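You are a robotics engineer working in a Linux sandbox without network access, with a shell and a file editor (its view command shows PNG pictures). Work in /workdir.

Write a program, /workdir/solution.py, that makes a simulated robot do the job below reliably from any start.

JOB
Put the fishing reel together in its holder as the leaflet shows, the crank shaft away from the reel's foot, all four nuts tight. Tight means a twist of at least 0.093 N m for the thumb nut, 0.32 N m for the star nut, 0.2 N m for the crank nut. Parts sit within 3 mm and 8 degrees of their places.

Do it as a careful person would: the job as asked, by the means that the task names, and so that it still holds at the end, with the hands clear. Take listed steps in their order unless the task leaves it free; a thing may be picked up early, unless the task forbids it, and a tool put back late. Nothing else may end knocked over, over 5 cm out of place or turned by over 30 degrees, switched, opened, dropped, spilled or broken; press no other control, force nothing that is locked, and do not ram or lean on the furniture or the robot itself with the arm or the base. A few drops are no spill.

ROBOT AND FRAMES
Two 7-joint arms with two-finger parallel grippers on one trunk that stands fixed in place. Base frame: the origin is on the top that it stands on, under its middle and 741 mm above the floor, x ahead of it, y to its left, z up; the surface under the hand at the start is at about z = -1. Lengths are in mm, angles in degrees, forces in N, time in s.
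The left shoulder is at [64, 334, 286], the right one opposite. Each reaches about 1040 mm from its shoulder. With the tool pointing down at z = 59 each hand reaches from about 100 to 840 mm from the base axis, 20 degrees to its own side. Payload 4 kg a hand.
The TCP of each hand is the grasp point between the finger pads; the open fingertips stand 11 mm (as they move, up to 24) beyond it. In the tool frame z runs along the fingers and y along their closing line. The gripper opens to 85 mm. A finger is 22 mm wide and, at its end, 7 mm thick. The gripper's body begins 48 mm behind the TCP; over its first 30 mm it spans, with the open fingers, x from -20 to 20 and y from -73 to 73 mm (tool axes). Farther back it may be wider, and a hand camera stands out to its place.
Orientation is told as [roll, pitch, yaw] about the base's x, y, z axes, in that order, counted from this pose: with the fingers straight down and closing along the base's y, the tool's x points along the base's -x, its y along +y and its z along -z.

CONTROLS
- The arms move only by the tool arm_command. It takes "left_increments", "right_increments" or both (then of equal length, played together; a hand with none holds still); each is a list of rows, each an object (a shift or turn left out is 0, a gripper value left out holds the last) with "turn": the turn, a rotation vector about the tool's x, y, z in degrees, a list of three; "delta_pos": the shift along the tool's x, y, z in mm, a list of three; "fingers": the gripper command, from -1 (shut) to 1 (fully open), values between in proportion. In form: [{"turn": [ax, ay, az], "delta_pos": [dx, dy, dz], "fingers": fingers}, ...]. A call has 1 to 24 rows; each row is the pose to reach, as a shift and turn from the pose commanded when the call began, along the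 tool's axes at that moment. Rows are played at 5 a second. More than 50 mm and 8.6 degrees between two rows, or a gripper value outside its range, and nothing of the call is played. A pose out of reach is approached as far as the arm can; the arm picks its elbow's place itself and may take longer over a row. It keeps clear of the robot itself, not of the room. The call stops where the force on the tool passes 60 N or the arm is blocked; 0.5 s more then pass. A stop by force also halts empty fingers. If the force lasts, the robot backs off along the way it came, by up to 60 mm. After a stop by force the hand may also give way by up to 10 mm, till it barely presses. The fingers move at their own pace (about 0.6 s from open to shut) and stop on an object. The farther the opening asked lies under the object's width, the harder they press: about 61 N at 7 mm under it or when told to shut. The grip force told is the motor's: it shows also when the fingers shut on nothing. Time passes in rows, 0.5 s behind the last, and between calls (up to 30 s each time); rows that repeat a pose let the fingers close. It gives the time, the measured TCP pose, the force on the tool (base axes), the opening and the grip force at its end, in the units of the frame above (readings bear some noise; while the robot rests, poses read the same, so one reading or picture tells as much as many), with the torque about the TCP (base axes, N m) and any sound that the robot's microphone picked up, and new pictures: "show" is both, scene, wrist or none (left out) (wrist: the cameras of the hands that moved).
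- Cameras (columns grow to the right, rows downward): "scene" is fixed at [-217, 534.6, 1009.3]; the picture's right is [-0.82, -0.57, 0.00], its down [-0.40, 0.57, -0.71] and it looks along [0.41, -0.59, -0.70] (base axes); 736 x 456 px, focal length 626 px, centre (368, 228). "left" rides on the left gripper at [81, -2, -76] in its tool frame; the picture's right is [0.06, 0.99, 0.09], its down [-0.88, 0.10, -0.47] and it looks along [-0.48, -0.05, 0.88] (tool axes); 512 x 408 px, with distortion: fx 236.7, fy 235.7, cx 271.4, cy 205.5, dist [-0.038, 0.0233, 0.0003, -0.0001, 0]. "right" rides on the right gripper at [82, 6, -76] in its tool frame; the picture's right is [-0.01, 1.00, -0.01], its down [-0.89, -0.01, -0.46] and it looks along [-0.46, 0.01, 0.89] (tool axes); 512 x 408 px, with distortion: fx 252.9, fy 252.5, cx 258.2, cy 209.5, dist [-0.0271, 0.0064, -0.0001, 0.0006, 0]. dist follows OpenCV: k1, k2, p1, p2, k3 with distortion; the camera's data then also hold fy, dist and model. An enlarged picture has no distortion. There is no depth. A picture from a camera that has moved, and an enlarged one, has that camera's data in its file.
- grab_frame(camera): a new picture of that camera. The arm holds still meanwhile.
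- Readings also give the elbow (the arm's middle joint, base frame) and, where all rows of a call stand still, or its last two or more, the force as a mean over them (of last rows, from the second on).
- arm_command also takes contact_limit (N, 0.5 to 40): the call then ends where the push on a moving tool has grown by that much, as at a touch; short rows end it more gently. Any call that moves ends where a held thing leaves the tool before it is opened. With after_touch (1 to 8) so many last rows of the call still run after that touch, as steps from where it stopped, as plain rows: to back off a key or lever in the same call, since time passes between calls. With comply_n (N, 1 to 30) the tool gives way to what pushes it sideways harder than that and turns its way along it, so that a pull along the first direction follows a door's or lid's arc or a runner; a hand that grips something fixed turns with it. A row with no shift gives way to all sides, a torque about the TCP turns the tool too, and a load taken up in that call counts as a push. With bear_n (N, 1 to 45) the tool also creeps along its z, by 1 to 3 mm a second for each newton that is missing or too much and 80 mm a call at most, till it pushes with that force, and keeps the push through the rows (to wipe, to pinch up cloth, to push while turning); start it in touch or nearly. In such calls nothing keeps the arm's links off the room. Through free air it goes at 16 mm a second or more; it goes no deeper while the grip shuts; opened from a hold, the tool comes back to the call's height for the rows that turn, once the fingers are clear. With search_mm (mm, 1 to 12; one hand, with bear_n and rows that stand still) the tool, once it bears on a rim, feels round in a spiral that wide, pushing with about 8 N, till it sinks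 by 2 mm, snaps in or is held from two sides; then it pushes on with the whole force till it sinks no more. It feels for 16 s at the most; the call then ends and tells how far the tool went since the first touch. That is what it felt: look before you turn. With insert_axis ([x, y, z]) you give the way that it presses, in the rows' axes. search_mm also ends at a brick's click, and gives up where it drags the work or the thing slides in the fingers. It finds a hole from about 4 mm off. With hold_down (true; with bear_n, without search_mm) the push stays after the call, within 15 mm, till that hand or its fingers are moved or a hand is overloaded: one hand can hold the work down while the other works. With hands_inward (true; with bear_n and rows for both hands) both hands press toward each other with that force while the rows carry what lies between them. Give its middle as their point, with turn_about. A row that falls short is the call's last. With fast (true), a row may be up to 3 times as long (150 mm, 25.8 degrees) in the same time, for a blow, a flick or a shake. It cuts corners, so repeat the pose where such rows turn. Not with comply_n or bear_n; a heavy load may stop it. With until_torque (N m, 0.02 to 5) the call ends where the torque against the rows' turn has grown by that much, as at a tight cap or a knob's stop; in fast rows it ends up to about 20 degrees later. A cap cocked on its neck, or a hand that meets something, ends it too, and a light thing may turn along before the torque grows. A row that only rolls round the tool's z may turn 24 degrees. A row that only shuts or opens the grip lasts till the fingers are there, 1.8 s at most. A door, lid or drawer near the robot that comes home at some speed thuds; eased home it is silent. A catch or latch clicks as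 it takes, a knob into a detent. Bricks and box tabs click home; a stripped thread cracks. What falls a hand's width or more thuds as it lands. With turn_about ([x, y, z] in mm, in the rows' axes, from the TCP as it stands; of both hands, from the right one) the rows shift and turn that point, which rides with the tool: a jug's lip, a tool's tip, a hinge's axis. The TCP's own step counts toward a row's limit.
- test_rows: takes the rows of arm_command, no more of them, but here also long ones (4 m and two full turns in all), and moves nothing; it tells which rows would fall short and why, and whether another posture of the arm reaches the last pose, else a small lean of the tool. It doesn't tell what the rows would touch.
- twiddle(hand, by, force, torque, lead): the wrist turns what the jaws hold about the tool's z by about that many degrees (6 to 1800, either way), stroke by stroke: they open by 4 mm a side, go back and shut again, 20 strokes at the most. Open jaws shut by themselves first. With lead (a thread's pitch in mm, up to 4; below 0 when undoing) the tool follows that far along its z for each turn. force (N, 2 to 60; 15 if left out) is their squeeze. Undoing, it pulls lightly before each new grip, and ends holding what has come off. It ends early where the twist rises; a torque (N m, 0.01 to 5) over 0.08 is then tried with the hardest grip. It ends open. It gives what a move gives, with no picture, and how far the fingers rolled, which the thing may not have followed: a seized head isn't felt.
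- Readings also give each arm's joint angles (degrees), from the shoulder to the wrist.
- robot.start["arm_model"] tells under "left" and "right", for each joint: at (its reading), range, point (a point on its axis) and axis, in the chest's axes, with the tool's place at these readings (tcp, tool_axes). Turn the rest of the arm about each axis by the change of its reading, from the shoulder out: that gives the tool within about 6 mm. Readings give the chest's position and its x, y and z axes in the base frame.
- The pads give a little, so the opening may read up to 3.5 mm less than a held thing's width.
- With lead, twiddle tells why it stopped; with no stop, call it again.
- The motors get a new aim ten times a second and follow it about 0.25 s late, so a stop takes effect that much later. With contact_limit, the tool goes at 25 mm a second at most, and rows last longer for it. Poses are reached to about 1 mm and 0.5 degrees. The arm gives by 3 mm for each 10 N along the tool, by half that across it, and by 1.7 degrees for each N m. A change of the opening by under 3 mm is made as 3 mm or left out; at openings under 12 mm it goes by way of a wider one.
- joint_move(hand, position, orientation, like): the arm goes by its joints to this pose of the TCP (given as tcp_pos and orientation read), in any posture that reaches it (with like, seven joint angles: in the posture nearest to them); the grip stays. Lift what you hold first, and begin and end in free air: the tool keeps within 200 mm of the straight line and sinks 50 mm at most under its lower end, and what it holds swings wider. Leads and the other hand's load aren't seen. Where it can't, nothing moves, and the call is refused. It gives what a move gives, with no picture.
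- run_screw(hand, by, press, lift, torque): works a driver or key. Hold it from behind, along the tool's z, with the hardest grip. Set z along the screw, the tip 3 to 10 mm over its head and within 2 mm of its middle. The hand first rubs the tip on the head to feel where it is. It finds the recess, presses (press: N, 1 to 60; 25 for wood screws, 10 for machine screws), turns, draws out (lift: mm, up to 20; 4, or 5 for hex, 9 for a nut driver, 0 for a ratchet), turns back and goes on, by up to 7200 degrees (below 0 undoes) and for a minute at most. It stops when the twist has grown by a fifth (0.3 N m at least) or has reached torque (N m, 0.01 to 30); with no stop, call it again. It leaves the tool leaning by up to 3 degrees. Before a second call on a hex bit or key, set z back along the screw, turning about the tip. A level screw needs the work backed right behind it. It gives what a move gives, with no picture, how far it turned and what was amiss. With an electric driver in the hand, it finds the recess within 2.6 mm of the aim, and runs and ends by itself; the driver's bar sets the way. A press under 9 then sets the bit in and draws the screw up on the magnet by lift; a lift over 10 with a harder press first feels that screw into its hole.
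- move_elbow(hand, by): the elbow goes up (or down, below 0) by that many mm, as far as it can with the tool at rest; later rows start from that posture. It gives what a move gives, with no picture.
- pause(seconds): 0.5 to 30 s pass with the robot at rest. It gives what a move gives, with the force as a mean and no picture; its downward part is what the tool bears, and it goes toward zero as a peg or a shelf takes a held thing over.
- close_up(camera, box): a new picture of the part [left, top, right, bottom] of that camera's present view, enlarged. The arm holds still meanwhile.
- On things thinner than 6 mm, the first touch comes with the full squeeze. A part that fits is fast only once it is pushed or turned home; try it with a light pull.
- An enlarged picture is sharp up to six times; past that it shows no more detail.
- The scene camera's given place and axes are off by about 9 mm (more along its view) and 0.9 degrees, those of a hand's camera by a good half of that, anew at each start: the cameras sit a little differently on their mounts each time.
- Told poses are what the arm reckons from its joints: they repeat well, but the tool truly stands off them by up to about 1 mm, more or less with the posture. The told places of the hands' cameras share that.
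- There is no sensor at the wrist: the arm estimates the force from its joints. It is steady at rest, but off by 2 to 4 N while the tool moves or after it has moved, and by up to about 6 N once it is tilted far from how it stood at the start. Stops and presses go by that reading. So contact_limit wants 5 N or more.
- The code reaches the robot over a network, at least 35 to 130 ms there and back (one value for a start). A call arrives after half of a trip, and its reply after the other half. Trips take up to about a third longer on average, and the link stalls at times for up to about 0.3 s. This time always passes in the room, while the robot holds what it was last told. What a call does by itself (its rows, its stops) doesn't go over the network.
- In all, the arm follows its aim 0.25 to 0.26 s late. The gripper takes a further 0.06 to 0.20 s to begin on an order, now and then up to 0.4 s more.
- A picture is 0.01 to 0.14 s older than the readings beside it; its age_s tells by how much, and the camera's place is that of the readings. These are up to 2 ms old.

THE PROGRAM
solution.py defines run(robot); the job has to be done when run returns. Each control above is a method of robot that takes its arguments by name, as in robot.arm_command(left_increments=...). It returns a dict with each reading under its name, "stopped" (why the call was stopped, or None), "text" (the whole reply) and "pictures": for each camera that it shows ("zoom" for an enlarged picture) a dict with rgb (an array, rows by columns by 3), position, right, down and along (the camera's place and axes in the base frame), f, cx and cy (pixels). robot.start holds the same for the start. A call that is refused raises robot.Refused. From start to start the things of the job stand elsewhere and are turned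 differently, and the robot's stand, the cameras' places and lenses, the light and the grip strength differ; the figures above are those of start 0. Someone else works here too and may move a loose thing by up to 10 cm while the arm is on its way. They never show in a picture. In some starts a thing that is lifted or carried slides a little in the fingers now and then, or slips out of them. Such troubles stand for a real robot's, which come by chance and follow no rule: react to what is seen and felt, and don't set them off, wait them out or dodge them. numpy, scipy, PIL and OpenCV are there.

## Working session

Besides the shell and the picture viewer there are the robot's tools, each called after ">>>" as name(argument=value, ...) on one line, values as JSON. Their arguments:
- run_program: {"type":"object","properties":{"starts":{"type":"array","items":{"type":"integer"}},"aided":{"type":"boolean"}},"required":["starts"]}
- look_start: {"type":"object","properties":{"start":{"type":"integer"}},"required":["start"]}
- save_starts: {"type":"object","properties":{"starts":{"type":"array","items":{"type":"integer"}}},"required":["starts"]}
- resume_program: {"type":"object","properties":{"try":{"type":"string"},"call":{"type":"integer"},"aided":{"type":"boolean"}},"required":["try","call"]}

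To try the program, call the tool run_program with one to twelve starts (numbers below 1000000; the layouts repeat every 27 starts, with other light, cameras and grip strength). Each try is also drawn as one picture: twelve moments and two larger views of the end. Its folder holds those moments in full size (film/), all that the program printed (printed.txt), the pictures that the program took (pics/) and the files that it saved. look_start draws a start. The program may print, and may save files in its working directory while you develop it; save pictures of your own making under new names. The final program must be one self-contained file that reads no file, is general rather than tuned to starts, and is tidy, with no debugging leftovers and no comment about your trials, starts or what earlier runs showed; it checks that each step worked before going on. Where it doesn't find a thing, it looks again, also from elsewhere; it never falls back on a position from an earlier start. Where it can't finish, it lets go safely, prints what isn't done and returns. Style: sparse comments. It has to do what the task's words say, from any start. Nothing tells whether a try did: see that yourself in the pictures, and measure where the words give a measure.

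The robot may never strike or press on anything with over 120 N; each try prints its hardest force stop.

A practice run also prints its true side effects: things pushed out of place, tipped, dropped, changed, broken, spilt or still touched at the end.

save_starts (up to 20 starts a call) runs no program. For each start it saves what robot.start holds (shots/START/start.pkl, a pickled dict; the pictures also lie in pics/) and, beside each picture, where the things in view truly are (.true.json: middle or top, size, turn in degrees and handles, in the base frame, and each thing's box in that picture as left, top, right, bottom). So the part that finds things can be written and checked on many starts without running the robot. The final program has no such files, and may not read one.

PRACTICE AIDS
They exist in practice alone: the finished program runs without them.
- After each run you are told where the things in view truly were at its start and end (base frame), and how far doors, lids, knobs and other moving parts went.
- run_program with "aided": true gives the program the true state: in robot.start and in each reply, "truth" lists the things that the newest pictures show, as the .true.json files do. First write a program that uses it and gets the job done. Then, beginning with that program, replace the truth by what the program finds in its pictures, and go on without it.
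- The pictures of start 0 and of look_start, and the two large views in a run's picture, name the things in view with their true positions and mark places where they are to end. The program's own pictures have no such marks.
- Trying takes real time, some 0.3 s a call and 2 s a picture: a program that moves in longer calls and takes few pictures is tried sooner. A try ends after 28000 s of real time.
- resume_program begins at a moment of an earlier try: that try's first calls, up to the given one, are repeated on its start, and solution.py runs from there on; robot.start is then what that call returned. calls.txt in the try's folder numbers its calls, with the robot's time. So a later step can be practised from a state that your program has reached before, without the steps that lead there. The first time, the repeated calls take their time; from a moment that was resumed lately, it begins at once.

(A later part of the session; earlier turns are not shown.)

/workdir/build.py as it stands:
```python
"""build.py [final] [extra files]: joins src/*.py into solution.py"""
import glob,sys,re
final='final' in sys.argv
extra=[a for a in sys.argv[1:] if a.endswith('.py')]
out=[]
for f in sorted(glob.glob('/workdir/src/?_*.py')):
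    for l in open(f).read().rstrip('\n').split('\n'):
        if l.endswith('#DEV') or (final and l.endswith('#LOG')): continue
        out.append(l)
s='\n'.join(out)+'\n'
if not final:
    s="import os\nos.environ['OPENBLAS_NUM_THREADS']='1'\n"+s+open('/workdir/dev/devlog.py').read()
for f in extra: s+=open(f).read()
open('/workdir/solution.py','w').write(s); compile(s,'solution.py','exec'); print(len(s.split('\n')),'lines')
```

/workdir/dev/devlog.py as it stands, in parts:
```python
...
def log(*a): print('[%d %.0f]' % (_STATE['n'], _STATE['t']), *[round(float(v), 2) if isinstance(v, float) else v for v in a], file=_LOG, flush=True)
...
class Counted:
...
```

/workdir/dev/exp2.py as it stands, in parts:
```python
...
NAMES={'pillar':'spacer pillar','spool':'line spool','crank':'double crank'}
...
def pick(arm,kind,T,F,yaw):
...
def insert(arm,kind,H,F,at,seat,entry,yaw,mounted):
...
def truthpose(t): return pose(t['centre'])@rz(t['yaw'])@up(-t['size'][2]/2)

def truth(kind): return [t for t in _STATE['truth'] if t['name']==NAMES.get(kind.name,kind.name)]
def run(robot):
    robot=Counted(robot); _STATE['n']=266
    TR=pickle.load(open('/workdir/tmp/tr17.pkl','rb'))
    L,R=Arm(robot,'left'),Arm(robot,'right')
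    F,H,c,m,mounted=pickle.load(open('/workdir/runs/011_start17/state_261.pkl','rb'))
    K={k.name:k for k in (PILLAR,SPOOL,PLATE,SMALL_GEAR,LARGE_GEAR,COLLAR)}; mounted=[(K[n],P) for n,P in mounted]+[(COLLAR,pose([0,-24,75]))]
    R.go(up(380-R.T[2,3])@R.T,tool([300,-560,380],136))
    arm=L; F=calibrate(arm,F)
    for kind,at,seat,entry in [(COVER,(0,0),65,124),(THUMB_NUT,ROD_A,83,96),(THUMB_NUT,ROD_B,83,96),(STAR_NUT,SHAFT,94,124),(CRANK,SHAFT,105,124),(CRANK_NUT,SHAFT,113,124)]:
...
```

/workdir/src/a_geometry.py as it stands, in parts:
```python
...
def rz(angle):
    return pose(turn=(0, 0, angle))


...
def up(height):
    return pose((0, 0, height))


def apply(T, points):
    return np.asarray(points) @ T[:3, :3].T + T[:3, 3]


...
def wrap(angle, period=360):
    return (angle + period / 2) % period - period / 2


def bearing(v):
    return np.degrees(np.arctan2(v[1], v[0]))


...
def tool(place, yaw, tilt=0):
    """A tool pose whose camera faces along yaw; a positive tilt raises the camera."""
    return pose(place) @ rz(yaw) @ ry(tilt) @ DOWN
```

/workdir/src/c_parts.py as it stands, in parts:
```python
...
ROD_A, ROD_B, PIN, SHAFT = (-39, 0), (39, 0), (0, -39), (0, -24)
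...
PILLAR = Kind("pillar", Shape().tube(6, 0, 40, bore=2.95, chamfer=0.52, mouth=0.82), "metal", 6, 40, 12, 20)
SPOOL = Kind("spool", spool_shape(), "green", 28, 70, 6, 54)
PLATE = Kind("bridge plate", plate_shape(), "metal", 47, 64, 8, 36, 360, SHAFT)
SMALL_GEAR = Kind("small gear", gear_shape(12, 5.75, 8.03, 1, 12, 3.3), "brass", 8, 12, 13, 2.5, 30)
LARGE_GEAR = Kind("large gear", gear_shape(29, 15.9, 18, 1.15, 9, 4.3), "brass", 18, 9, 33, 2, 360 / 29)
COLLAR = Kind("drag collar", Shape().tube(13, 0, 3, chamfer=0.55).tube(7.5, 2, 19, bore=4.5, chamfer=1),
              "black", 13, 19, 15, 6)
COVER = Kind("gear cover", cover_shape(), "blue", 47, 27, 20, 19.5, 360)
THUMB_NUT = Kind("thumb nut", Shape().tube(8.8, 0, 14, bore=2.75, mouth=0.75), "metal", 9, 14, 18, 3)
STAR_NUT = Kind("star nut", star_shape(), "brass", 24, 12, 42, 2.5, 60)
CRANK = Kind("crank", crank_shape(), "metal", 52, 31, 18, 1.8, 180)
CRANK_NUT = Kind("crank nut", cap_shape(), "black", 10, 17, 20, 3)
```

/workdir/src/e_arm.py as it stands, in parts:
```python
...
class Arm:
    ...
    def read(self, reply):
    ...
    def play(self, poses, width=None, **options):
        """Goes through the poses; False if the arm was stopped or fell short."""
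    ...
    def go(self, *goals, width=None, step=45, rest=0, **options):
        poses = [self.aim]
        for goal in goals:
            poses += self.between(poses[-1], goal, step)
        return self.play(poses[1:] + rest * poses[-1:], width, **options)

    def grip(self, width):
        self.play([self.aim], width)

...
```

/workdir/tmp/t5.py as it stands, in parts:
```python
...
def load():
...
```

```bash
cd /workdir && sed -e 's/| stopped in row.*//' -e 's/: the force on the tool changed by as much.*/ TOUCH/' runs/013*/log.txt | grep -v -e settle -e ' frame ' -e relief -e opened -e 'up err' | cut -c1-300
```

```text
[288 320] cal [ 1.02  0.14  0.01 -0.03  0.04  0.28 -3.51  5.88  9.64 -0.52  0.17 -0.27] [0.04 0.04 0.5  0.05 0.04 0.06 0.12 0.22 0.47 0.04 0.03 0.04] 0.24
[288 320] cal [ 1.02  0.16 -1.24 -0.04 -0.02  0.16 -3.84  5.7  10.84 -0.45  0.25 -0.22] [0.04 0.04 0.1  0.05 0.04 0.06 0.04 0.05 0.06 0.02 0.02 0.03] 0.31
[288 320] == gear cover [268.0, -346.0, 13.0]
[289 327]     > None | left hand out of reach, approached as far as the arm can: row 22 (row 22: joint 4 at its end (1 is at the shoulder); short by 7.0 mm and 3.0 degrees)
[290 327]   locate gear cover 0.69 [ 0.    0.72 -1.75 -0.08 -0.01  0.43] [0.07 0.07 0.22] 0.69
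[292 329]   locate gear cover 0.58 [-1.44 -1.52  1.04 -0.16  0.07 -0.81] [0.05 0.05 0.1 ] 0.51
[298 334]   inhand [-0.95  0.13  0.38 -0.12 -0.05 -0.28] [0.06 0.05 0.1  0.14 0.12 0.26] 0.69 w 33.5 grip at [-0.92 -0.61 20.75]
[301 336]   inhand [-0.07  0.62  0.13 -0.15 -0.04 -0.03] [0.06 0.06 0.09 0.2  0.16 0.25] 0.7 w 20.2 grip at [-0.99  0.02 20.88]
[303 339]     > None | left hand out of reach, approached as far as the arm can: row 4 (row 4: joint 4 at its end (1 is at the shoulder); short by 12.0 mm and 0.0 degrees)
[304 339]   inhand [ 0.01  0.03  0.16 -0.05 -0.43  0.07] [0.06 0.06 0.1  0.19 0.16 0.24] 0.74 w 20.2 grip at [-0.99  0.04 21.04]
[310 357]   inhand [-0.08  0.04  0.04  0.05  0.34  0.23] [0.06 0.06 0.1  0.18 0.16 0.24] 0.75 w 20.2 grip at [-1.07  0.09 21.08]
[317 364]   down 118 True [  0.19   0.03 118.07  -0.24   0.04  -0.03] [-1.   1.   0.5] [-0.14 -0.17  0.01] [ 60.5  31.7  11.7  88.9  -7.2  60.4 -45.9]
[318 368]   down 69 True [-0.2  -0.05 68.37 -0.24  0.04 -0.03] [-2.2  2.8 -1.5] [-0.53 -0.2   0.  ] [ 60.   35.4  10.9  92.6  -8.   52.9 -45.2]
[319 370]     > stopped in row 8 (left hand) TOUCH
[319 370]   down 62 False [ 0.29  0.17 66.07 -0.24  0.04 -0.03] [-1.5  2.   0.3] [-0.32 -0.14  0.01] [ 60.   35.7  10.8  92.7  -8.   52.6 -45.3]
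[320 370]   inhand [ 0.02 -0.01 -0.06 -0.   -0.08 -0.51] [0.06 0.06 0.11 0.2  0.19 0.28] 0.63 w 20.2 grip at [-1.05  0.08 21.02]
[325 375]   placed [-0.05  0.77 65.94  0.04 -0.06  0.48] 0.73 [([353.0, -64.0, 95.0], 0)]
[325 375] == thumb nut [190.0, 64.0, 7.0]
[327 378]   locate thumb nut 0.57 [-0.54  0.81 -2.11 -0.19 -0.05  0.03] [0.09 0.12 0.36] 0.46
[329 380]   locate thumb nut 0.59 [-0.06  0.01 -0.01 -0.27 -0.3   0.32] [0.04 0.05 0.09] 0.42
[335 385]   inhand [-0.71 -0.07  0.65  0.15  0.31 -0.04] [0.09 0.02 0.11 0.13 0.13 1.  ] 0.59 w 31.7 grip at [-0.39  0.66 19.07]
[338 387]   inhand [ 0.11 -0.42 -0.01  1.17  0.95 -0.13] [0.09 0.03 0.11 0.21 0.17 2.99] 0.59 w 18.0 grip at [-0.28  0.24 19.06]
[341 393]   inhand [-0.14  0.06  0.16 -0.08 -0.15  0.01] [0.11 0.03 0.13 0.2  0.18 1.  ] 0.55 w 18.0 grip at [-0.43  0.3  19.22]
[344 394]   inhand [ 0.   -0.   -0.   -0.06  0.02  0.01] [0.11 0.03 0.13 0.2  0.17 1.  ] 0.56 w 18.0 grip at [-0.42  0.3  19.22]
[347 398]   down 90 True [   0.5     0.38   90.3     0.13    0.04 -178.05] [-0.6  0.9  0.4] [-0.33  0.05 -0.03] [ 59.9  31.2  16.1 100.5 -13.5  48.9 -74.1]
[348 399]   down 87 True [   0.23    0.07   87.69   -0.71    0.38 -178.06] [0.1 1.9 1.9] [-0.03  0.16  0.08] [ 60.4  31.6  16.4 100.4 -13.1  48.9 -74.6]
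[349 400]     > stopped in row 6 (left hand) TOUCH
[349 400]   down 80 False [   0.05    0.04   87.69   -0.99   -0.03 -178.07] [0.3 1.1 2.2] [0.   0.08 0.07] [ 60.3  31.7  16.3 100.1 -13.1  49.4 -74.6]
[350 400]   inhand [ 0.08 -0.05 -0.1  -0.32  0.74  0.06] [0.11 0.03 0.13 0.19 0.17 1.  ] 0.58 w 17.6 grip at [-0.34  0.25 19.12]
[350 400] [{'name': 'thumb nut', 'centre': [354.0, -24.0, 111.0], 'size': [18.0, 18.0, 14.0], 'yaw': 90.0, 'tilt': 0, 'foot_top_z': [104.0, 118.0]}, {'name': 'thumb nut', 'centre': [164.0, -202.0, 7.0], 'size': [18.0, 18.0, 14.0], 'yaw': -53.0, 'tilt': 0, 'foot_top_z': [0.0, 14.0]}]
[351 465]     > None | fingers rolled: 1020.0 | strokes: 6
[351 465] twiddled [  -3.19    2.32   87.9    -1.84   -1.09 -118.44] 27.4 [ 11.   50.7 -67.2  98.4  50.4  65.5 170.8] [-0.3  1.3  1.9] [-0.19  0.   -0.1 ]
[352 465] [([354.0, -24.0, 109.0], 136.0, 0), ([164.0, -202.0, 7.0], -53.0, 0)]
[353 536]     > None | fingers rolled: 900.0 | strokes: 6
[353 536] twiddled [  -3.      1.94   88.7    -2.05   -0.36 -118.12] 26.3 [ 11.6  50.3 -66.8  98.4  50.3  65.7 170.2] [-0.1  0.5  0.9] [-0.18 -0.01  0.03]
[354 536] [([355.0, -23.0, 107.0], -46.0, 0), ([164.0, -202.0, 7.0], -53.0, 0)]
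[355 573]     > the twist at the wrist rose to the torque asked for | fingers rolled: 219.0 | strokes: 4 | stopped: the twist at the wrist rose to the torque asked for
[355 573] twiddled [-1.69  0.27 89.09 -0.6  -3.18 65.17] 27.4 [ 36.   33.1 -20.4  99.1  13.7  49.6  17.7] [-0.6  0.5  0.4] [-0.23 -0.11 -0.09]
[356 573] [([354.0, -24.0, 106.0], 79.0, 0), ([164.0, -202.0, 7.0], -53.0, 0)]
[361 578]   placed [-40.68   0.08  81.69   0.14  -2.34  66.22] 0.56 [([354.0, -24.0, 106.0], 0), ([164.0, -202.0, 7.0], 0)]
[361 578] == thumb nut [164.0, -202.0, 7.0]
[363 581]   locate thumb nut 0.51 [-0.58  1.53 -3.07 -0.26 -0.27  0.04] [0.06 0.14 0.35] 0.5
[365 582]   locate thumb nut 0.66 [ 0.22 -1.14  1.44 -0.25 -0.01 -0.7 ] [0.03 0.06 0.1 ] 0.39
[368 585]   inhand [-0.55 -0.05  0.27  0.05  0.3  -0.01] [0.09 0.02 0.11 0.13 0.13 1.  ] 0.53 w 32.4 grip at [-0.44  0.16 19.3 ]
[371 587]   inhand [-0.47 -0.1   0.45 -0.04  0.87  0.02] [0.09 0.03 0.12 0.21 0.17 3.  ] 0.56 w 18.0 grip at [-0.91  0.06 19.76]
[374 593]   inhand [-0.49  0.19  0.61 -0.05 -0.21  0.01] [0.12 0.03 0.14 0.2  0.18 1.  ] 0.53 w 18.0 grip at [-1.39  0.25 20.36]
[377 594]   inhand [-0.24  0.07  0.28 -0.08 -0.17  0.01] [0.11 0.03 0.14 0.19 0.18 1.  ] 0.53 w 18.0 grip at [-1.63  0.32 20.64]
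[384 602]   down 90 True [  0.73  -0.88  89.51  -0.52  -0.01 153.37] [-1.1 -0.7  0.9] [-0.44 -0.11 -0.06] [ 59.2  37.8   7.   86.4  -6.9  56.  -86.2]
[385 603]   down 87 True [  1.07  -0.65  87.4   -0.14   0.03 153.37] [-1.8 -2.4  1.1] [-0.04 -0.02 -0.04] [ 59.3  38.1   7.1  86.1  -6.7  56.1 -86.4]
[386 604]     > stopped in row 7 (left hand) TOUCH
[386 604]   down 80 False [  1.42  -0.79  87.     0.23   0.27 153.26] [-1.8 -2.3  1.2] [-0.07 -0.03 -0.04] [ 59.4  38.3   7.1  85.8  -6.6  56.5 -86.5]
[387 604]   inhand [ 0.15 -0.07 -0.2   0.07  1.09 -0.01] [0.11 0.03 0.14 0.19 0.18 1.  ] 0.54 w 18.0 grip at [-1.48  0.25 20.44]
[387 604] [{'name': 'thumb nut', 'centre': [354.0, -24.0, 106.0], 'size': [18.0, 18.0, 14.0], 'yaw': 79.0, 'tilt': 0, 'foot_top_z': [99.0, 113.0]}, {'name': 'thumb nut', 'centre': [351.0, -102.0, 111.0], 'size': [18.0, 18.0, 14.0], 'yaw': 62.0, 'tilt': 0, 'foot_top_z': [104.0, 118.0]}]
[388 669]     > None | fingers rolled: 1010.0 | strokes: 6
[388 669] twiddled [  -0.84    1.23   91.58   -2.43   -0.66 -137.12] 27.4 [ 24.7  52.1 -59.3  84.7  45.7  69.2 163.7] [-0.4  1.3  2. ] [-0.27 -0.22  0.04]
[389 669] [([353.0, -24.0, 106.0], 79.0, 0), ([351.0, -102.0, 109.0], 121.0, 0)]
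[390 732]     > None | fingers rolled: 720.0 | strokes: 5
[390 732] twiddled [   1.56    1.25   92.07   -2.43   -0.52 -137.72] 26.3 [ 25.   52.3 -59.5  84.3  46.   69.6 164.1] [-0.5  0.9  1.4] [-0.22 -0.1  -0.02]
[391 732] [([353.0, -24.0, 106.0], 78.0, 0), ([350.0, -102.0, 107.0], 119.0, 0)]
[392 770]     > the grip shut on nothing | fingers rolled: 193.0 | strokes: 3 | stopped: the grip shut on nothing
[392 770] twiddled [-1.93  0.81 93.77 -2.38 -2.23  4.29] 0.0 [ 39.9  40.9 -25.9  84.2  17.7  59.3  43.4] [-0.3  2.4  2.3] [-0.36  0.02  0.01]
[393 770] [([353.0, -25.0, 106.0], 78.0, 0), ([350.0, -103.0, 107.0], -99.0, 0)]
[398 775]   placed [37.85  0.27 91.5  -2.39 -1.72  3.6 ] 0.28 [([353.0, -25.0, 106.0], 0), ([350.0, -103.0, 107.0], 0)]
[398 775] == star nut [458.0, 4.0, 6.0]
[400 779]   locate star nut 0.52 [-0.91 -0.21 -0.75  0.08 -0.15 -0.12] [0.11 0.04 0.24] 0.61
[402 781]   locate star nut 0.53 [-0.1   0.14 -0.27  0.05 -0.11 -0.03] [0.05 0.02 0.07] 0.6
[408 786]   inhand [ 0.03 -0.03  0.   -0.11 -0.03  0.04] [0.08 0.02 0.1  0.12 0.11 0.08] 0.63 w 56.2 grip at [-0.85 -0.32 17.17]
[411 789]   inhand [-0.    0.26  0.03 -0.3  -0.04  0.17] [0.09 0.02 0.11 0.16 0.14 0.09] 0.63 w 41.8 grip at [-0.85 -0.06 17.19]
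[414 793]   inhand [-0.3   0.1   0.38 -0.05  0.03 -0.11] [0.1  0.03 0.12 0.15 0.14 0.09] 0.63 w 41.8 grip at [-1.15  0.04 17.57]
[417 795]   inhand [-0.01  0.02  0.01 -0.12  0.03 -0.06] [0.1  0.03 0.12 0.16 0.14 0.09] 0.62 w 41.8 grip at [-1.16  0.06 17.59]
[424 802]   down 118 True [  0.26   0.47 118.27  -0.25   0.11  68.76] [-0.3  0.5  0.1] [-0.32 -0.09 -0.14] [ 60.9  31.2   8.9  93.7  -6.1  55.8 -86.6]
[425 805]     > stopped in row 7 (left hand) TOUCH
[425 805]   down 98 False [  0.47  -0.09 101.76   0.05   0.34  68.76] [-2.3  0.9  0.4] [-0.24 -0.43  0.08] [ 61.2  32.7   8.9  94.6  -6.   53.7 -86.9]
[426 805]   inhand [ 0.04 -0.   -0.02 -0.06  0.14 -0.1 ] [0.1  0.03 0.12 0.16 0.14 0.09] 0.57 w 41.8 grip at [-1.12  0.06 17.57]
[426 805] [{'name': 'star nut', 'centre': [328.0, -62.0, 123.0], 'size': [48.0, 42.0, 12.0], 'yaw': -23.0, 'tilt': 0, 'foot_top_z': [117.0, 129.0]}]
[427 872]     > None | fingers rolled: 1020.0 | strokes: 6
[427 872] twiddled [  0.03   1.62 100.07   0.49   0.49 128.46] 61.2 [ 19.3  50.7 -65.5  93.3  48.4  69.1 167.9] [-0.9  1.3 -0.7] [-0.21 -0.07 -0.09]
[428 872] [([329.0, -61.0, 119.0], 36.0, 0)]
[429 932]     > None | fingers rolled: 720.0 | strokes: 5
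[429 932] twiddled [ -1.45   1.48 100.68   0.74  -0.09 128.16] 61.2 [ 19.4  50.2 -65.2  93.9  48.5  68.6 167.9] [-0.1  0.3  0.2] [-0.2   0.   -0.05]
[430 932] [([328.0, -60.0, 117.0], 36.0, 0)]
[431 984]     > the twist at the wrist rose to the torque asked for | fingers rolled: 424.0 | strokes: 5 | stopped: the twist at the wrist rose to the torque asked for
[431 984] twiddled [ -3.8    1.05 100.     0.09   0.19 -73.04] 61.2 [ 39.2  34.9 -25.5  95.2  18.5  53.7  33.5] [0.7 1.2 0.9] [-0.17  0.12 -0.05]
[432 984] [([328.0, -61.0, 115.0], -46.0, 0)]
[437 989]   placed [ -3.35 -22.37 102.53   0.66   0.07 -72.1 ] 0.11 [([328.0, -61.0, 115.0], 0)]
[437 989] == crank [236.0, -224.0, 15.0]
[439 992]   locate crank 0.57 [ 0.09 -0.32 -0.85  0.02  0.15  0.65] [0.13 0.15 0.35] 0.65
[441 993]   locate crank 0.62 [ 0.13  0.13 -0.04 -0.02  0.17 -0.04] [0.1  0.12 0.23] 0.65
[447 999]   inhand [-0.62  0.46 -0.33 -0.1  -0.07  0.08] [0.14 0.06 0.2  0.17 0.15 0.1 ] 0.61 w 32.0 grip at [-0.83 -0.5   9.96]
[450 1001]   inhand [-0.19  0.26 -0.08 -0.18 -0.16  0.  ] [0.13 0.06 0.17 0.32 0.22 0.12] 0.62 w 18.0 grip at [-1.02 -0.24  9.88]
[453 1006]   inhand [-0.11  0.19  0.08 -0.1  -0.23 -0.29] [0.19 0.06 0.27 0.27 0.24 0.11] 0.57 w 18.0 grip at [-1.14 -0.05  9.96]
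[456 1007]   inhand [-0.12  0.02  0.18 -0.18  0.13  0.12] [0.19 0.07 0.27 0.27 0.23 0.11] 0.55 w 18.0 grip at [-1.26 -0.03 10.14]
[461 1013]   down 118 True [  0.47   0.33 117.69  -0.36   0.01  -0.22] [ 0.5  2.  -0.4] [-0.24  0.14 -0.05] [ 40.8  32.9 -23.   93.7  15.3  55.7  24. ]
[462 1014]   down 109 True [  0.34   0.22 108.19  -0.36   0.01  -0.22] [-0.2  1.4  1. ] [-0.31 -0.04  0.01] [ 40.9  33.6 -22.7  94.4  15.7  54.2  23.6]
[463 1016]     > stopped in row 7 (left hand) TOUCH
[463 1016]   down 102 False [  0.33   0.21 106.19  -0.36   0.01  -0.22] [-1.   2.   1.3] [-0.31 -0.15 -0.12] [ 41.   33.8 -22.7  94.5  15.8  54.   23.6]
[464 1016]   inhand [ 0.02 -0.07  0.02  0.16 -0.21 -0.02] [0.19 0.07 0.28 0.27 0.26 0.11] 0.52 w 18.0 grip at [-1.23 -0.1  10.16]
[469 1021]   placed [  1.13 -23.52 105.74  -0.41   0.11  -0.27] 0.6 [([328.0, -63.0, 137.0], 0)]
[469 1021] == crank nut [530.0, 186.0, 8.0]
[471 1024]   locate crank nut 0.47 [-1.15  0.38 -1.48  0.03 -0.02  0.03] [0.15 0.05 0.36] 0.43
[473 1026]   locate crank nut 0.48 [-0.76 -0.33 -0.7  -0.15  0.14  0.05] [0.08 0.03 0.12] 0.37
[479 1032]   inhand [-0.35  0.46 -0.02 -0.14  0.03  0.01] [0.1  0.03 0.13 0.16 0.17 1.  ] 0.39 w 34.6 grip at [-0.35  1.12 17.26]
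[482 1034]   inhand [-0.1  -0.65 -0.01  0.47  0.2  -0.  ] [0.11 0.06 0.14 0.52 0.36 3.  ] 0.31 w 19.1 grip at [-0.45  0.46 17.24]
[485 1038]   inhand [ 0.33 -0.18 -0.55 -0.24 -1.57 -0.01] [0.13 0.05 0.17 0.3  0.24 1.  ] 0.47 w 19.1 grip at [-0.12  0.28 16.69]
[488 1040]   inhand [ 0.12 -0.05 -0.18 -0.43  0.19 -0.03] [0.13 0.05 0.17 0.31 0.24 1.  ] 0.47 w 19.1 grip at [ 0.    0.23 16.51]
[495 1047]   down 118 True [  0.09   0.09 121.59  -0.14  -0.52  -9.39] [0.1 3.8 5.3] [-0.39  0.17  0.05] [ 59.9  30.7   6.3  93.4  -3.4  56.  -89.2]
[496 1048]   down 117 True [  0.19   0.19 121.49  -0.14  -0.52  -9.39] [-0.2  4.1  7.4] [-0.37  0.17  0.05] [ 59.9  30.7   6.3  93.4  -3.4  56.  -89.2]
[497 1050]     > stopped in row 6 (left hand) TOUCH
[497 1050]   down 110 False [  0.49   0.2  121.59  -0.14  -0.52  -9.39] [0.4 1.8 0.6] [-0.25  0.12  0.06] [ 60.   30.7   6.3  93.4  -3.4  56.  -89.2]
[498 1050]   inhand [ 0.    0.02  0.07 -0.15 -0.6  -0.01] [0.14 0.05 0.18 0.3  0.24 1.  ] 0.42 w 19.1 grip at [ 0.    0.24 16.59]
[498 1050] [{'name': 'crank nut', 'centre': [329.0, -63.0, 145.0], 'size': [20.0, 20.0, 17.0], 'yaw': -100.0, 'tilt': 0, 'foot_top_z': [137.0, 154.0]}]
[499 1116]     > None | fingers rolled: 1020.0 | strokes: 6
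[499 1116] twiddled [ -3.16  -0.77 120.34   1.1   -1.33  50.69] 29.2 [ 19.9  48.1 -65.8  92.5  46.9  71.  167.9] [ 0.4  1.  -0.9] [-0.26  0.09 -0.07]
[500 1116] [([327.0, -61.0, 142.0], -38.0, 0)]
[501 1188]     > None | fingers rolled: 900.0 | strokes: 6
[501 1188] twiddled [ -1.5   -2.13 120.44   0.96  -1.07  50.6 ] 29.2 [ 20.5  47.9 -65.2  92.1  46.3  71.  168.4] [0.1 1.3 0.4] [-0.17  0.03  0.05]
[502 1188] [([327.0, -62.0, 139.0], 143.0, 0)]
[503 1226]     > the twist at the wrist rose to the torque asked for | fingers rolled: 245.0 | strokes: 4 | stopped: the twist at the wrist rose to the torque asked for
[503 1226] twiddled [  -4.36    0.2   120.04   -1.77    2.25 -145.84] 29.2 [ 40.2  32.5 -24.3  94.3  17.1  55.9  29.3] [ 0.5  0.6 -0.3] [-0.08 -0.08 -0.14]
[504 1226] [([328.0, -62.0, 138.0], -114.0, 0)]
[509 1230]   placed [  -4.57  -23.79  119.49   -1.89    2.54 -145.89] 0.12 [([328.0, -62.0, 138.0], 0)]
```

View /workdir/runs/013_start17/film.png

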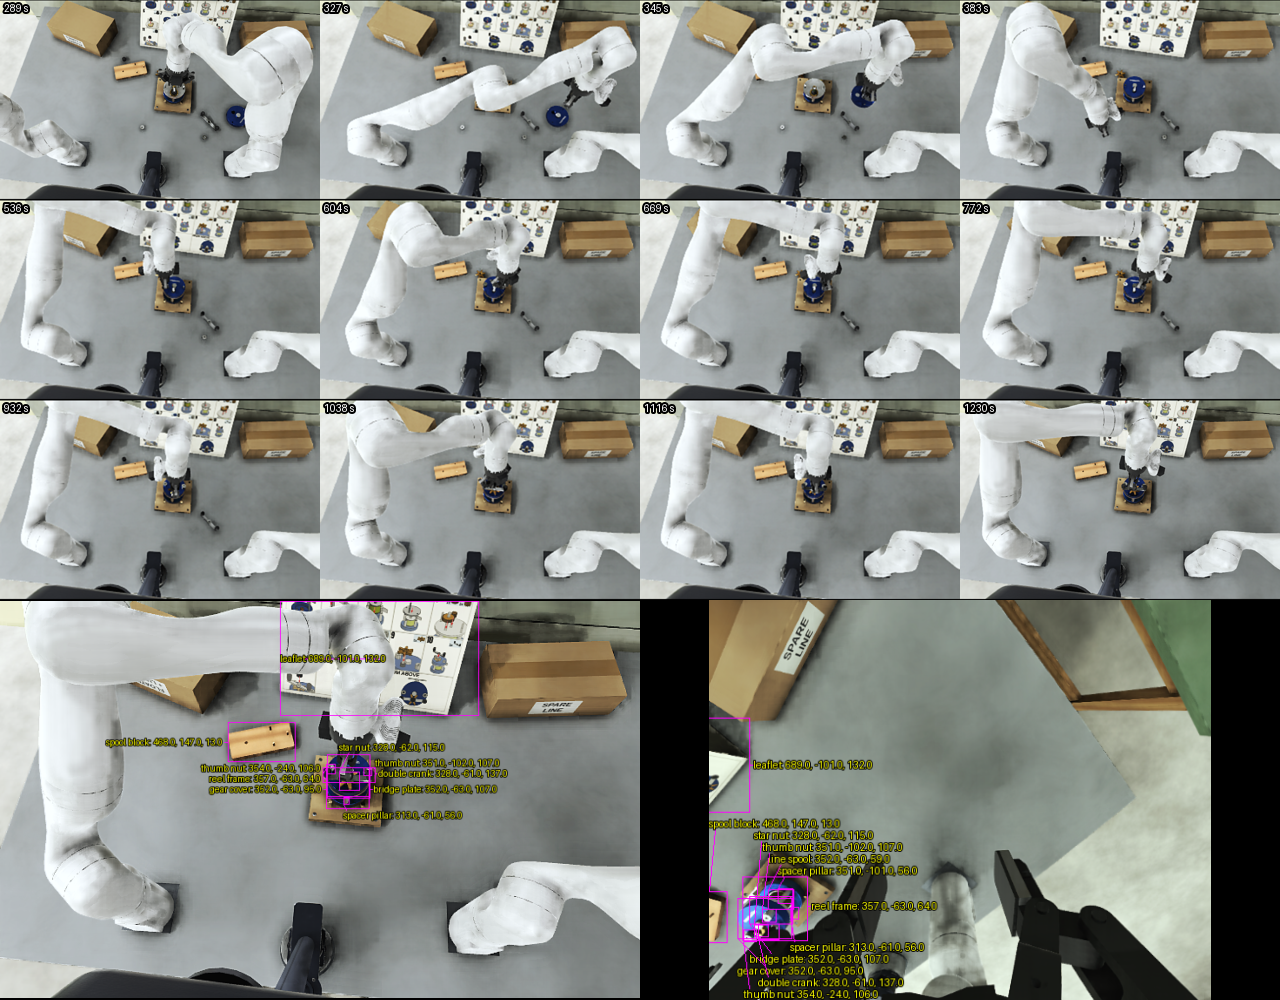

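```bash
cd /workdir
sed -n 347,352p runs/013*/calls.txt; head -3 runs/013*/calls.txt
python3 - <<'E'
s=open('dev/exp2.py').read()
s=s[:s.index('def run(robot)')]
s+='''
def screw(arm,kind,F,at,H,pitch,z0,soft):
    def tr():
        c=apply(F,[*at,0]); t=min(truth(kind) or [None],key=lambda t:0 if t is None else norm(t['centre'][:2]-c[:2])); return t and (t['centre'],t['yaw'],t['tilt'])
    mid=bearing(F[:3,3]-arm.shoulder)+180
    P=arm.T[:3,3].copy(); total=0; yaw=mid+wrap(bearing(-arm.T[:,0])-mid); arm.aim=arm.T
    arm.play([tool(P,yaw)])
    def roll(by,width=None,step=24,**o):
        n=int(np.ceil(abs(by)/step)); return arm.play([arm.aim@rz(by*(k+1)/n) for k in range(n)],width,**o)
    def back():
        nonlocal yaw
        arm.grip(kind.radius*2+9); yaw=mid+wrap(bearing(-arm.aim[:,0])-mid); roll(yaw-(mid+110),step=23.5); yaw=mid+110
        arm.aim=arm.T; arm.play([tool(P-Z*pitch*total/360,yaw)]*2); f=arm.force,arm.torque; arm.grip(soft)
        log('   back',arm.T[:3,3]-P,f,'shut',arm.width,arm.reply[arm.name+'_finger_force'],arm.force,arm.torque,arm.joints)
    while total<2600:
        by=yaw-(mid-110); ok=roll(by,step=23.5,until_torque=.25 if total<1700 else .12)
        y=mid+wrap(bearing(-arm.T[:,0])-mid); total+=yaw-y; yaw=y
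        log(' stroke',ok,total,arm.T[:3,3]-P,arm.force,arm.torque,tr(),arm.joints)
        back()
        if not ok and total>1900: break
    arm.grip(0)
    roll(-60,step=10); log('undone',arm.torque,tr()); back(); arm.grip(0)
    for k in range(44):
        arm.play([arm.aim@rz(5)]*2); log('  step',5*k+5,round(yaw-mid-wrap(bearing(-arm.T[:,0])-mid),1),arm.force,arm.torque,tr())
        if 'crack' in arm.reply['text']: break
def run(robot):
    robot=Counted(robot); _STATE['n']=349
    TR=pickle.load(open('/workdir/tmp/tr17.pkl','rb'))
    L,R=Arm(robot,'left'),Arm(robot,'right'); arm=L
    F,H,L.correction,L.mount,mounted=pickle.load(open('/workdir/runs/013_start17/state_350.pkl','rb'))
    K={k.name:k for k in (PILLAR,SPOOL,PLATE,SMALL_GEAR,LARGE_GEAR,COLLAR,COVER)}; mounted=[(K[n],P) for n,P in mounted]
    for i,(kind,at,seat,entry) in enumerate([(THUMB_NUT,ROD_A,83,96),(STAR_NUT,SHAFT,99,124),(CRANK,SHAFT,105,124),(CRANK_NUT,SHAFT,119,129)]):
        t=min([t for t in TR if t['name']==NAMES.get(kind.name,kind.name)],key=lambda t:abs(norm(t['centre']-arm.shoulder)-500)); TR.remove(t)
        T=truthpose(t); log('==',kind.name,t['centre'])
        yaw=bearing(F[:,1])+180; pyaw=bearing(T[:3,3]-arm.shoulder)+180
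        nut=kind in (THUMB_NUT,STAR_NUT,CRANK_NUT)
        if kind is CRANK: pyaw=pyaw+wrap(t['yaw']-pyaw,180); T=T@rz(pyaw-t['yaw']+180)
        if kind is STAR_NUT: pyaw=180+wrap(t['yaw']-180,60)
        if nut: yaw=bearing(F[:3,3]-arm.shoulder)+180+110
        if i:
            H=pick(arm,kind,T,F,pyaw)
            F,H=insert(arm,kind,H,F,at,seat,entry,yaw,mounted)
            pickle.dump((F,H,arm.correction,arm.mount,[(k.name,P) for k,P in mounted]),open('state_%d.pkl'%_STATE['n'],'wb'))
        if nut: screw(arm,kind,F,at,H,.8 if kind is THUMB_NUT else 1.25,seat,kind.width-3)
        P=arm.T@H
        arm.aim=arm.T; arm.grip(2*kind.radius+10 if nut else kind.width+10)
        arm.go(up(F[2,3]+195-arm.aim[2,3])@arm.aim,step=25,rest=2); arm.aim=arm.T; arm.grip(60)
        mounted.append((kind,inv(F)@P))
'''
open('dev/exp3.py','w').write(s)
E
python3 build.py dev/exp3.py
```

```text
347 398.8 s arm_command
348 400.5 s arm_command
349 400.6 s close_up
350 465.1 s twiddle
351 465.2 s close_up
352 536.1 s twiddle
1 5.3 s arm_command
2 7.5 s arm_command
3 12.8 s arm_command
705 lines
```

>>> resume_program(try="013_start17", call=348, aided=true)

```text
start 17: the program ran to its end; ended at 976 s after 419 calls; force stops 0; side effects: none; picture: runs/014_start17/film.png
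truly, at the start (base frame, mm): spacer pillar middle [441.0, 245.0, 20.0], turned -157.0 degrees; spacer pillar middle [467.0, -83.0, 20.0], turned 126.0 degrees; spacer pillar middle [499.0, -73.0, 20.0], turned 92.0 degrees; line spool middle [157.0, -102.0, 35.0], turned 151.0 degrees; bridge plate middle [132.0, 186.0, 32.0], turned 173.0 degrees; small gear middle [459.0, -402.0, 6.0], turned 128.0 degrees; large gear middle [405.0, -249.0, 4.0], turned 113.0 degrees; drag collar middle [448.0, -325.0, 9.0], turned 11.0 degrees; gear cover middle [268.0, -346.0, 13.0], turned 142.0 degrees; double crank middle [236.0, -224.0, 15.0], turned -136.0 degrees; thumb nut middle [190.0, 64.0, 7.0], turned -11.0 degrees; thumb nut middle [164.0, -202.0, 7.0], turned -53.0 degrees; star nut middle [458.0, 4.0, 6.0], turned -76.0 degrees; crank nut middle [530.0, 186.0, 8.0], turned -155.0 degrees; spool block middle [468.0, 147.0, 13.0], turned -73.0 degrees; reel frame middle [357.0, -64.0, 64.0], turned -92.0 degrees
truly, at the end (base frame, mm): spacer pillar middle [312.0, -60.0, 56.0], turned 173.0 degrees; spacer pillar middle [354.0, -24.0, 55.0], turned 122.0 degrees; spacer pillar middle [349.0, -102.0, 56.0], turned 88.0 degrees; line spool middle [352.0, -63.0, 59.0], turned 110.0 degrees; bridge plate middle [351.0, -63.0, 107.0], turned -94.0 degrees; drag collar middle [327.0, -61.0, 100.0], turned 36.0 degrees; gear cover middle [351.0, -62.0, 95.0], turned -94.0 degrees; double crank middle [327.0, -61.0, 137.0], turned -94.0 degrees; thumb nut middle [354.0, -24.0, 106.0], turned 16.0 degrees; thumb nut middle [164.0, -202.0, 7.0], turned -53.0 degrees; star nut middle [327.0, -61.0, 115.0], turned -126.0 degrees; crank nut middle [327.0, -61.0,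 138.0], turned -73.0 degrees; reel frame middle [356.0, -63.0, 64.0], turned -94.0 degrees; spool block middle [468.0, 147.0, 13.0], turned -73.0 degrees; leaflet middle [689.0, -101.0, 132.0], turned -96.0 degrees
```

```bash
cd /workdir && sed -e 's/| stopped in row.*//' -e 's/: the force on the tool changed by as much.*/ TOUCH/' -e 's/; the commanded pose now.*//' -e 's/  */ /g' runs/014*/log.txt | awk '/== star/{exit} {print}' | cut -c1-230
```

```text
[349 400] > stopped in row 6 (left hand) TOUCH
[350 400] > stopped in row 6 (left hand) TOUCH
[351 400] == thumb nut [190.0, 64.0, 7.0]
[353 405] stroke True 200.2 [ 0.7 0.4 -0.3] [-0.7 1. 0.6] [0.22 0.01 0.03] ([353.0, -24.0, 111.0], -111.0, 0) [ 10.9 55.7 -73.7 97.1 56. 72.5 65.9]
[357 411] back [ 0.5 1. -1. ] (array([ 1.1, 3.7, -0.5]), array([-0.53, 0.22, -0.08])) shut 17.6 17.2 [ 3.8 3.1 -0.2] [-0.48 0.21 -0.02] [ 94.2 60.4 86.7 100.7 -61.3 81.9 -53. ]
[358 414] stroke True 420.47 [-1.2 0.5 -1.3] [-3.2 1.1 2.4] [-0.43 -0.01 -0.09] ([354.0, -23.0, 110.0], 29.0, 0) [ 10.9 55.8 -74.1 97.8 56.6 72.3 65.3]
[362 420] back [ 0.6 0.9 -1.6] (array([ 0.7, 1.8, -0.4]), array([-0.36, 0.26, -0.08])) shut 18.0 22.1 [ 0.7 -1.9 0.8] [-0.24 -0.07 -0.15] [ 94.2 60.5 86.6 100.6 -61.2 81.9 -53. ]
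[363 422] > stopped in row 5 (left hand): the torque grew by the amount asked; the commanded pose is now the measured one 
[363 422] stroke False 489.13 [ 0.6 0.5 -1.7] [-1.1 -0.5 2.3] [-0.09 -0.08 -0.14] ([353.0, -23.0, 110.0], -40.0, 0) [ 75.6 35.9 39. 99.8 -26.9 54.1 -13.6]
[367 427] back [ 0.3 0.1 -1.7] (array([0.3, 1.1, 1.3]), array([-0.17, 0. , 0.01])) shut 18.0 22.1 [2.1 1. 1.4] [-0.24 -0.22 -0.06] [ 93.8 59.6 85.4 100.5 -60.6 81.2 -53.6]
[368 431] stroke True 709.1 [-0.7 -0.5 -1.7] [-0.7 1.4 1.2] [-0.13 -0.24 -0.03] ([352.0, -25.0, 110.0], 100.0, 0) [ 10.8 57.3 -75.7 97.2 57.8 74.1 64.3]
[372 438] back [ 0.4 0.6 -1.7] (array([-3. , 1.5, 1.4]), array([-0.22, -0.42, 0.01])) shut 17.6 17.9 [-2.2 1.3 1.5] [-0.2 -0.34 -0.05] [ 94. 59.4 85.3 100.8 -60.5 80.6 -53.4]
[373 441] stroke True 929.47 [ 0.2 0.2 -1.4] [-3.7 1.7 1.8] [-0.34 0.1 -0.06] ([356.0, -24.0, 110.0], -120.0, 1) [ 10.4 57.1 -75.6 97.4 57.6 73.6 65. ]
[377 447] back [ 0.7 0.1 -2.5] (array([-0.9, 2.1, 1.3]), array([-0.43, -0.19, -0.03])) shut 18.0 21.9 [ 0.3 0. -0.1] [-0.39 -0.23 -0.04] [ 94.1 59.9 85.6 100.5 -60.6 80.9 -54. ]
[378 450] stroke True 1149.33 [ 1.2 1.2 -2.5] [-4.3 -0.3 0.4] [-0.25 -0.31 -0.05] ([354.0, -23.0, 109.0], 20.0, 0) [ 10.4 57.1 -75.5 97.7 58. 73.5 64.1]
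[382 457] back [ 0.6 0.2 -2.5] (array([0.2, 2.3, 0.8]), array([-0.47, 0.01, 0.05])) shut 18.0 21.6 [2.4 0.3 0.9] [-0.45 -0.09 0.03] [ 94.1 59.6 85.4 100.9 -60.9 80.5 -53.1]
[383 460] stroke True 1369.3 [ 0. 0.2 -2.8] [-0.3 2. 0.1] [-0.39 -0.28 -0.01] ([353.0, -25.0, 108.0], 160.0, 0) [ 10.6 56.9 -75.3 97.9 58.1 73.1 64. ]
[387 467] back [ 0. 0.3 -3.4] (array([ 1.3, -0.9, 1.4]), array([ 0.17, 0.19, -0.01])) shut 17.6 17.2 [ 1.9 -3.1 0.6] [0.22 0.17 0.06] [ 94.3 59.6 85.4 101. -60.8 80.4 -53.4]
[388 471] stroke True 1589.57 [-0.3 0.7 -3.5] [-3.1 -1.7 2.8] [-0.21 -0.15 -0.04] ([354.0, -23.0, 108.0], -60.0, 0) [ 10.5 57. -75.4 98.1 58.1 73.1 64.2]
[392 477] back [ 0.9 1. -4. ] (array([-1.9, 0. , 1.1]), array([-0.03, -0.22, 0.06])) shut 18.0 21.5 [-1.4 -1.5 0.5] [-0.25 -0.34 0.06] [ 93.8 59.4 85. 100.9 -60.7 80.3 -53. ]
[393 480] stroke True 1810.24 [ 0.6 0.7 -3.9] [-5.3 -1.6 -0.5] [-0.02 -0.11 -0.04] ([354.0, -23.0, 108.0], 80.0, 0) [ 10.4 57.5 -75.8 97.6 58.1 73.7 64.9]
[397 487] back [ 0. -0.2 -4.2] (array([-0.5, 0.4, 2.3]), array([-0.09, -0.09, -0.15])) shut 17.6 22.2 [ 1.1 -2.5 1.4] [-0.11 -0.06 0. ] [ 94.2 59.6 85.1 100.9 -60.7 80.1 -53.8]
[398 490] stroke True 2030.1 [ 1. 1.4 -4.3] [1.2 1.7 2.6] [-0.37 -0.27 -0.06] ([354.0, -23.0, 107.0], -142.0, 0) [ 10.3 57.1 -75.3 97.9 58. 73. 64.2]
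[402 498] back [-0.1 -0.5 -4.3] (array([0.2, 2.1, 1.9]), array([-0.31, -0.04, -0.04])) shut 17.6 16.9 [ 0.6 -0.7 1.6] [-0.26 -0.08 -0.05] [ 94.2 59.7 85.1 100.7 -60.6 80.3 -53.8]
[403 500] > stopped in row 7 (left hand): the torque grew by the amount asked; the commanded pose is now the measured one 
[403 500] stroke False 2153.07 [-0.4 0.3 -4.5] [-3.4 0.3 -0.3] [-0.4 -0.21 -0.07] ([354.0, -24.0, 106.0], 96.0, 0) [47.2 32.6 -5. 98.6 4.3 49.5 12.1]
[407 505] back [ 0.8 0. -5. ] (array([-0.9, 1.2, 0.1]), array([-0.24, -0.22, -0.19])) shut 17.6 22.0 [0.1 1.6 0.1] [-0.31 -0.03 -0.19] [ 86.4 43.3 59.2 100.5 -41.8 61.3 -69.2]
[409 508] undone [-0.36 -0.11 -0.1 ] ([354.0, -24.0, 107.0], 156.0, 0)
[413 512] back [ 0.6 0.2 -4.7] (array([-1.3, 2. , 1.5]), array([-0.24, -0.08, -0.06])) shut 17.6 22.1 [-1.4 1.9 1.4] [-0.26 -0.07 -0.09] [ 70.6 34.3 31. 100.1 -21.8 51.5 -86.9]
[415 514] step 5 4.9 [-0.9 0.8 1.2] [-0.22 -0.07 -0.11] ([354.0, -24.0, 107.0], 151.0, 0)
[416 515] step 10 10.0 [-1. 1. 2.] [-0.23 -0.32 -0.06] ([353.0, -24.0, 107.0], 146.0, 0)
[417 516] step 15 14.9 [-1.3 0.5 0.7] [-0.3 0.04 -0.11] ([353.0, -24.0, 107.0], 141.0, 0)
[418 517] step 20 19.8 [-0.3 1.7 0.7] [-0.14 -0.1 -0.04] ([353.0, -24.0, 107.0], 136.0, 0)
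[419 518] step 25 25.2 [-0.3 -0.3 -0.2] [-0.02 0.03 0.05] ([353.0, -24.0, 107.0], 131.0, 0)
[420 519] step 30 30.1 [-0.5 1.9 0.7] [-0.35 -0.21 -0.02] ([353.0, -24.0, 107.0], 126.0, 0)
[421 520] step 35 34.8 [ 0.6 2. -1.4] [-0.24 0.04 -0.01] ([353.0, -24.0, 106.0], 121.0, 0)
[422 520] step 40 39.9 [ 0.5 1. -1.5] [-0.29 -0.03 -0.18] ([353.0, -24.0, 106.0], 116.0, 0)
[423 522] step 45 44.7 [0.9 1.8 1.1] [-0.38 0.1 -0.16] ([353.0, -24.0, 106.0], 112.0, 0)
[424 522] step 50 50.1 [2. 1.8 1.5] [-0.44 0.07 -0.08] ([353.0, -24.0, 106.0], 106.0, 0)
[425 523] step 55 54.8 [2.2 1.8 0.9] [-0.27 0.24 0.02] ([353.0, -24.0, 106.0], 101.0, 0)
[426 524] step 60 59.9 [ 0.3 0.4 -0.4] [-0.56 0.02 0.03] ([353.0, -24.0, 106.0], 96.0, 0)
[427 525] step 65 64.8 [1. 1.5 1. ] [-0.65 -0.09 0.03] ([353.0, -24.0, 106.0], 91.0, 0)
[428 526] step 70 69.6 [1.5 0.6 0.1] [-0.74 -0.04 -0.05] ([353.0, -24.0, 106.0], 87.0, 0)
[429 527] step 75 74.5 [1.1 0.4 0.7] [-0.71 -0.18 0.08] ([353.0, -24.0, 106.0], 82.0, 0)
[430 528] step 80 79.6 [ 0.5 -0.6 1.5] [-0.44 -0.2 0.1 ] ([353.0, -24.0, 106.0], 77.0, 0)
[431 529] step 85 84.4 [ 1.4 -0.4 1.2] [-0.55 0.04 0.14] ([353.0, -24.0, 106.0], 72.0, 0)
[432 530] step 90 89.6 [-1.4 -0.1 -0.7] [-0.73 -0.21 0.26] ([354.0, -24.0, 106.0], 67.0, 0)
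[433 531] step 95 94.5 [ 2.9 -0.4 0.4] [-0.72 0.19 0.21] ([354.0, -24.0, 106.0], 62.0, 0)
[434 532] step 100 99.4 [0.4 1.7 0.2] [-0.91 0.03 0.46] ([354.0, -24.0, 106.0], 57.0, 0)
[435 533] step 105 104.2 [ 1.9 -0.4 0.3] [-0.66 -0.03 0.31] ([354.0, -24.0, 106.0], 52.0, 0)
[436 534] step 110 109.2 [ 1.4 -0.9 0.3] [-0.57 -0.13 0.45] ([354.0, -24.0, 106.0], 48.0, 0)
[437 535] step 115 114.0 [ 0.2 -1.4 0.6] [-0.44 -0.17 0.58] ([354.0, -24.0, 106.0], 44.0, 0)
[438 536] step 120 119.0 [ 1.8 -1.6 1.4] [-0.38 0.04 0.57] ([354.0, -24.0, 106.0], 41.0, 0)
[439 537] step 125 124.1 [-1.1 -0.6 2.3] [-0.13 -0.1 0.13] ([354.0, -24.0, 106.0], 37.0, 0)
[440 538] step 130 128.9 [2.3 1.3 2.7] [-0.2 -0.03 0.37] ([354.0, -23.0, 106.0], 33.0, 0)
[441 539] step 135 133.7 [1.6 2.3 0.8] [-0.38 -0.32 0.52] ([354.0, -23.0, 106.0], 29.0, 0)
[442 540] step 140 138.7 [3.3 1.1 1.6] [-0.43 0.17 0.68] ([354.0, -23.0, 106.0], 26.0, 0)
[443 540] step 145 143.7 [4.2 0.9 1.5] [-0.19 0.44 0.7 ] ([354.0, -23.0, 106.0], 22.0, 0)
[444 541] step 150 148.6 [4.3 2.3 1.3] [-0.12 0.21 0.63] ([354.0, -23.0, 106.0], 20.0, 0)
[445 542] step 155 153.7 [2.1 2.6 0.3] [-0.4 -0.46 0.51] ([355.0, -23.0, 106.0], 20.0, 0)
[446 543] step 160 159.0 [3.3 3.3 0.9] [-0.11 0.18 0.48] ([355.0, -23.0, 106.0], 19.0, 0)
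[447 544] step 165 164.2 [2.8 3.5 2.1] [-0.53 -0.14 0.3 ] ([355.0, -23.0, 106.0], 19.0, 0)
[448 545] step 170 168.9 [2.6 2.5 2.2] [-0.15 0.06 0.31] ([355.0, -23.0, 106.0], 19.0, 0)
[449 546] step 175 173.9 [0.2 3.2 3.1] [-0.37 -0.54 0.5 ] ([355.0, -23.0, 106.0], 19.0, 0)
[450 547] step 180 179.0 [2.6 1.2 0.2] [-0.64 -0.34 0.69] ([355.0, -23.0, 106.0], 18.0, 0)
[451 548] step 185 184.0 [3.2 1.4 1.4] [-0.27 -0.14 0.53] ([355.0, -23.0, 106.0], 18.0, 0)
[452 549] step 190 188.8 [2.1 0.3 1.4] [0.01 0.07 0.5 ] ([355.0, -23.0, 106.0], 17.0, 0)
[453 550] step 195 194.1 [ 1.7 1.1 -0.1] [-0.24 -0.24 0.53] ([355.0, -23.0, 106.0], 17.0, 0)
[454 551] step 200 199.1 [-0.1 1.9 -0.7] [-0.51 -0.14 0.52] ([355.0, -23.0, 106.0], 17.0, 0)
[455 552] step 205 204.1 [-0.9 1.1 1.8] [-0.33 -0.01 0.53] ([355.0, -23.0, 106.0], 16.0, 0)
[456 553] step 210 208.7 [-0.7 2. 2.3] [-0.22 -0.27 0.48] ([355.0, -23.0, 106.0], 16.0, 0)
[457 554] step 215 213.6 [-1.1 1.9 2.2] [-0.13 -0.36 0.51] ([355.0, -23.0, 106.0], 16.0, 0)
[458 555] step 220 218.9 [-1. 1.5 1.5] [-0.68 -0.21 0.48] ([355.0, -23.0, 106.0], 15.0, 0)
```

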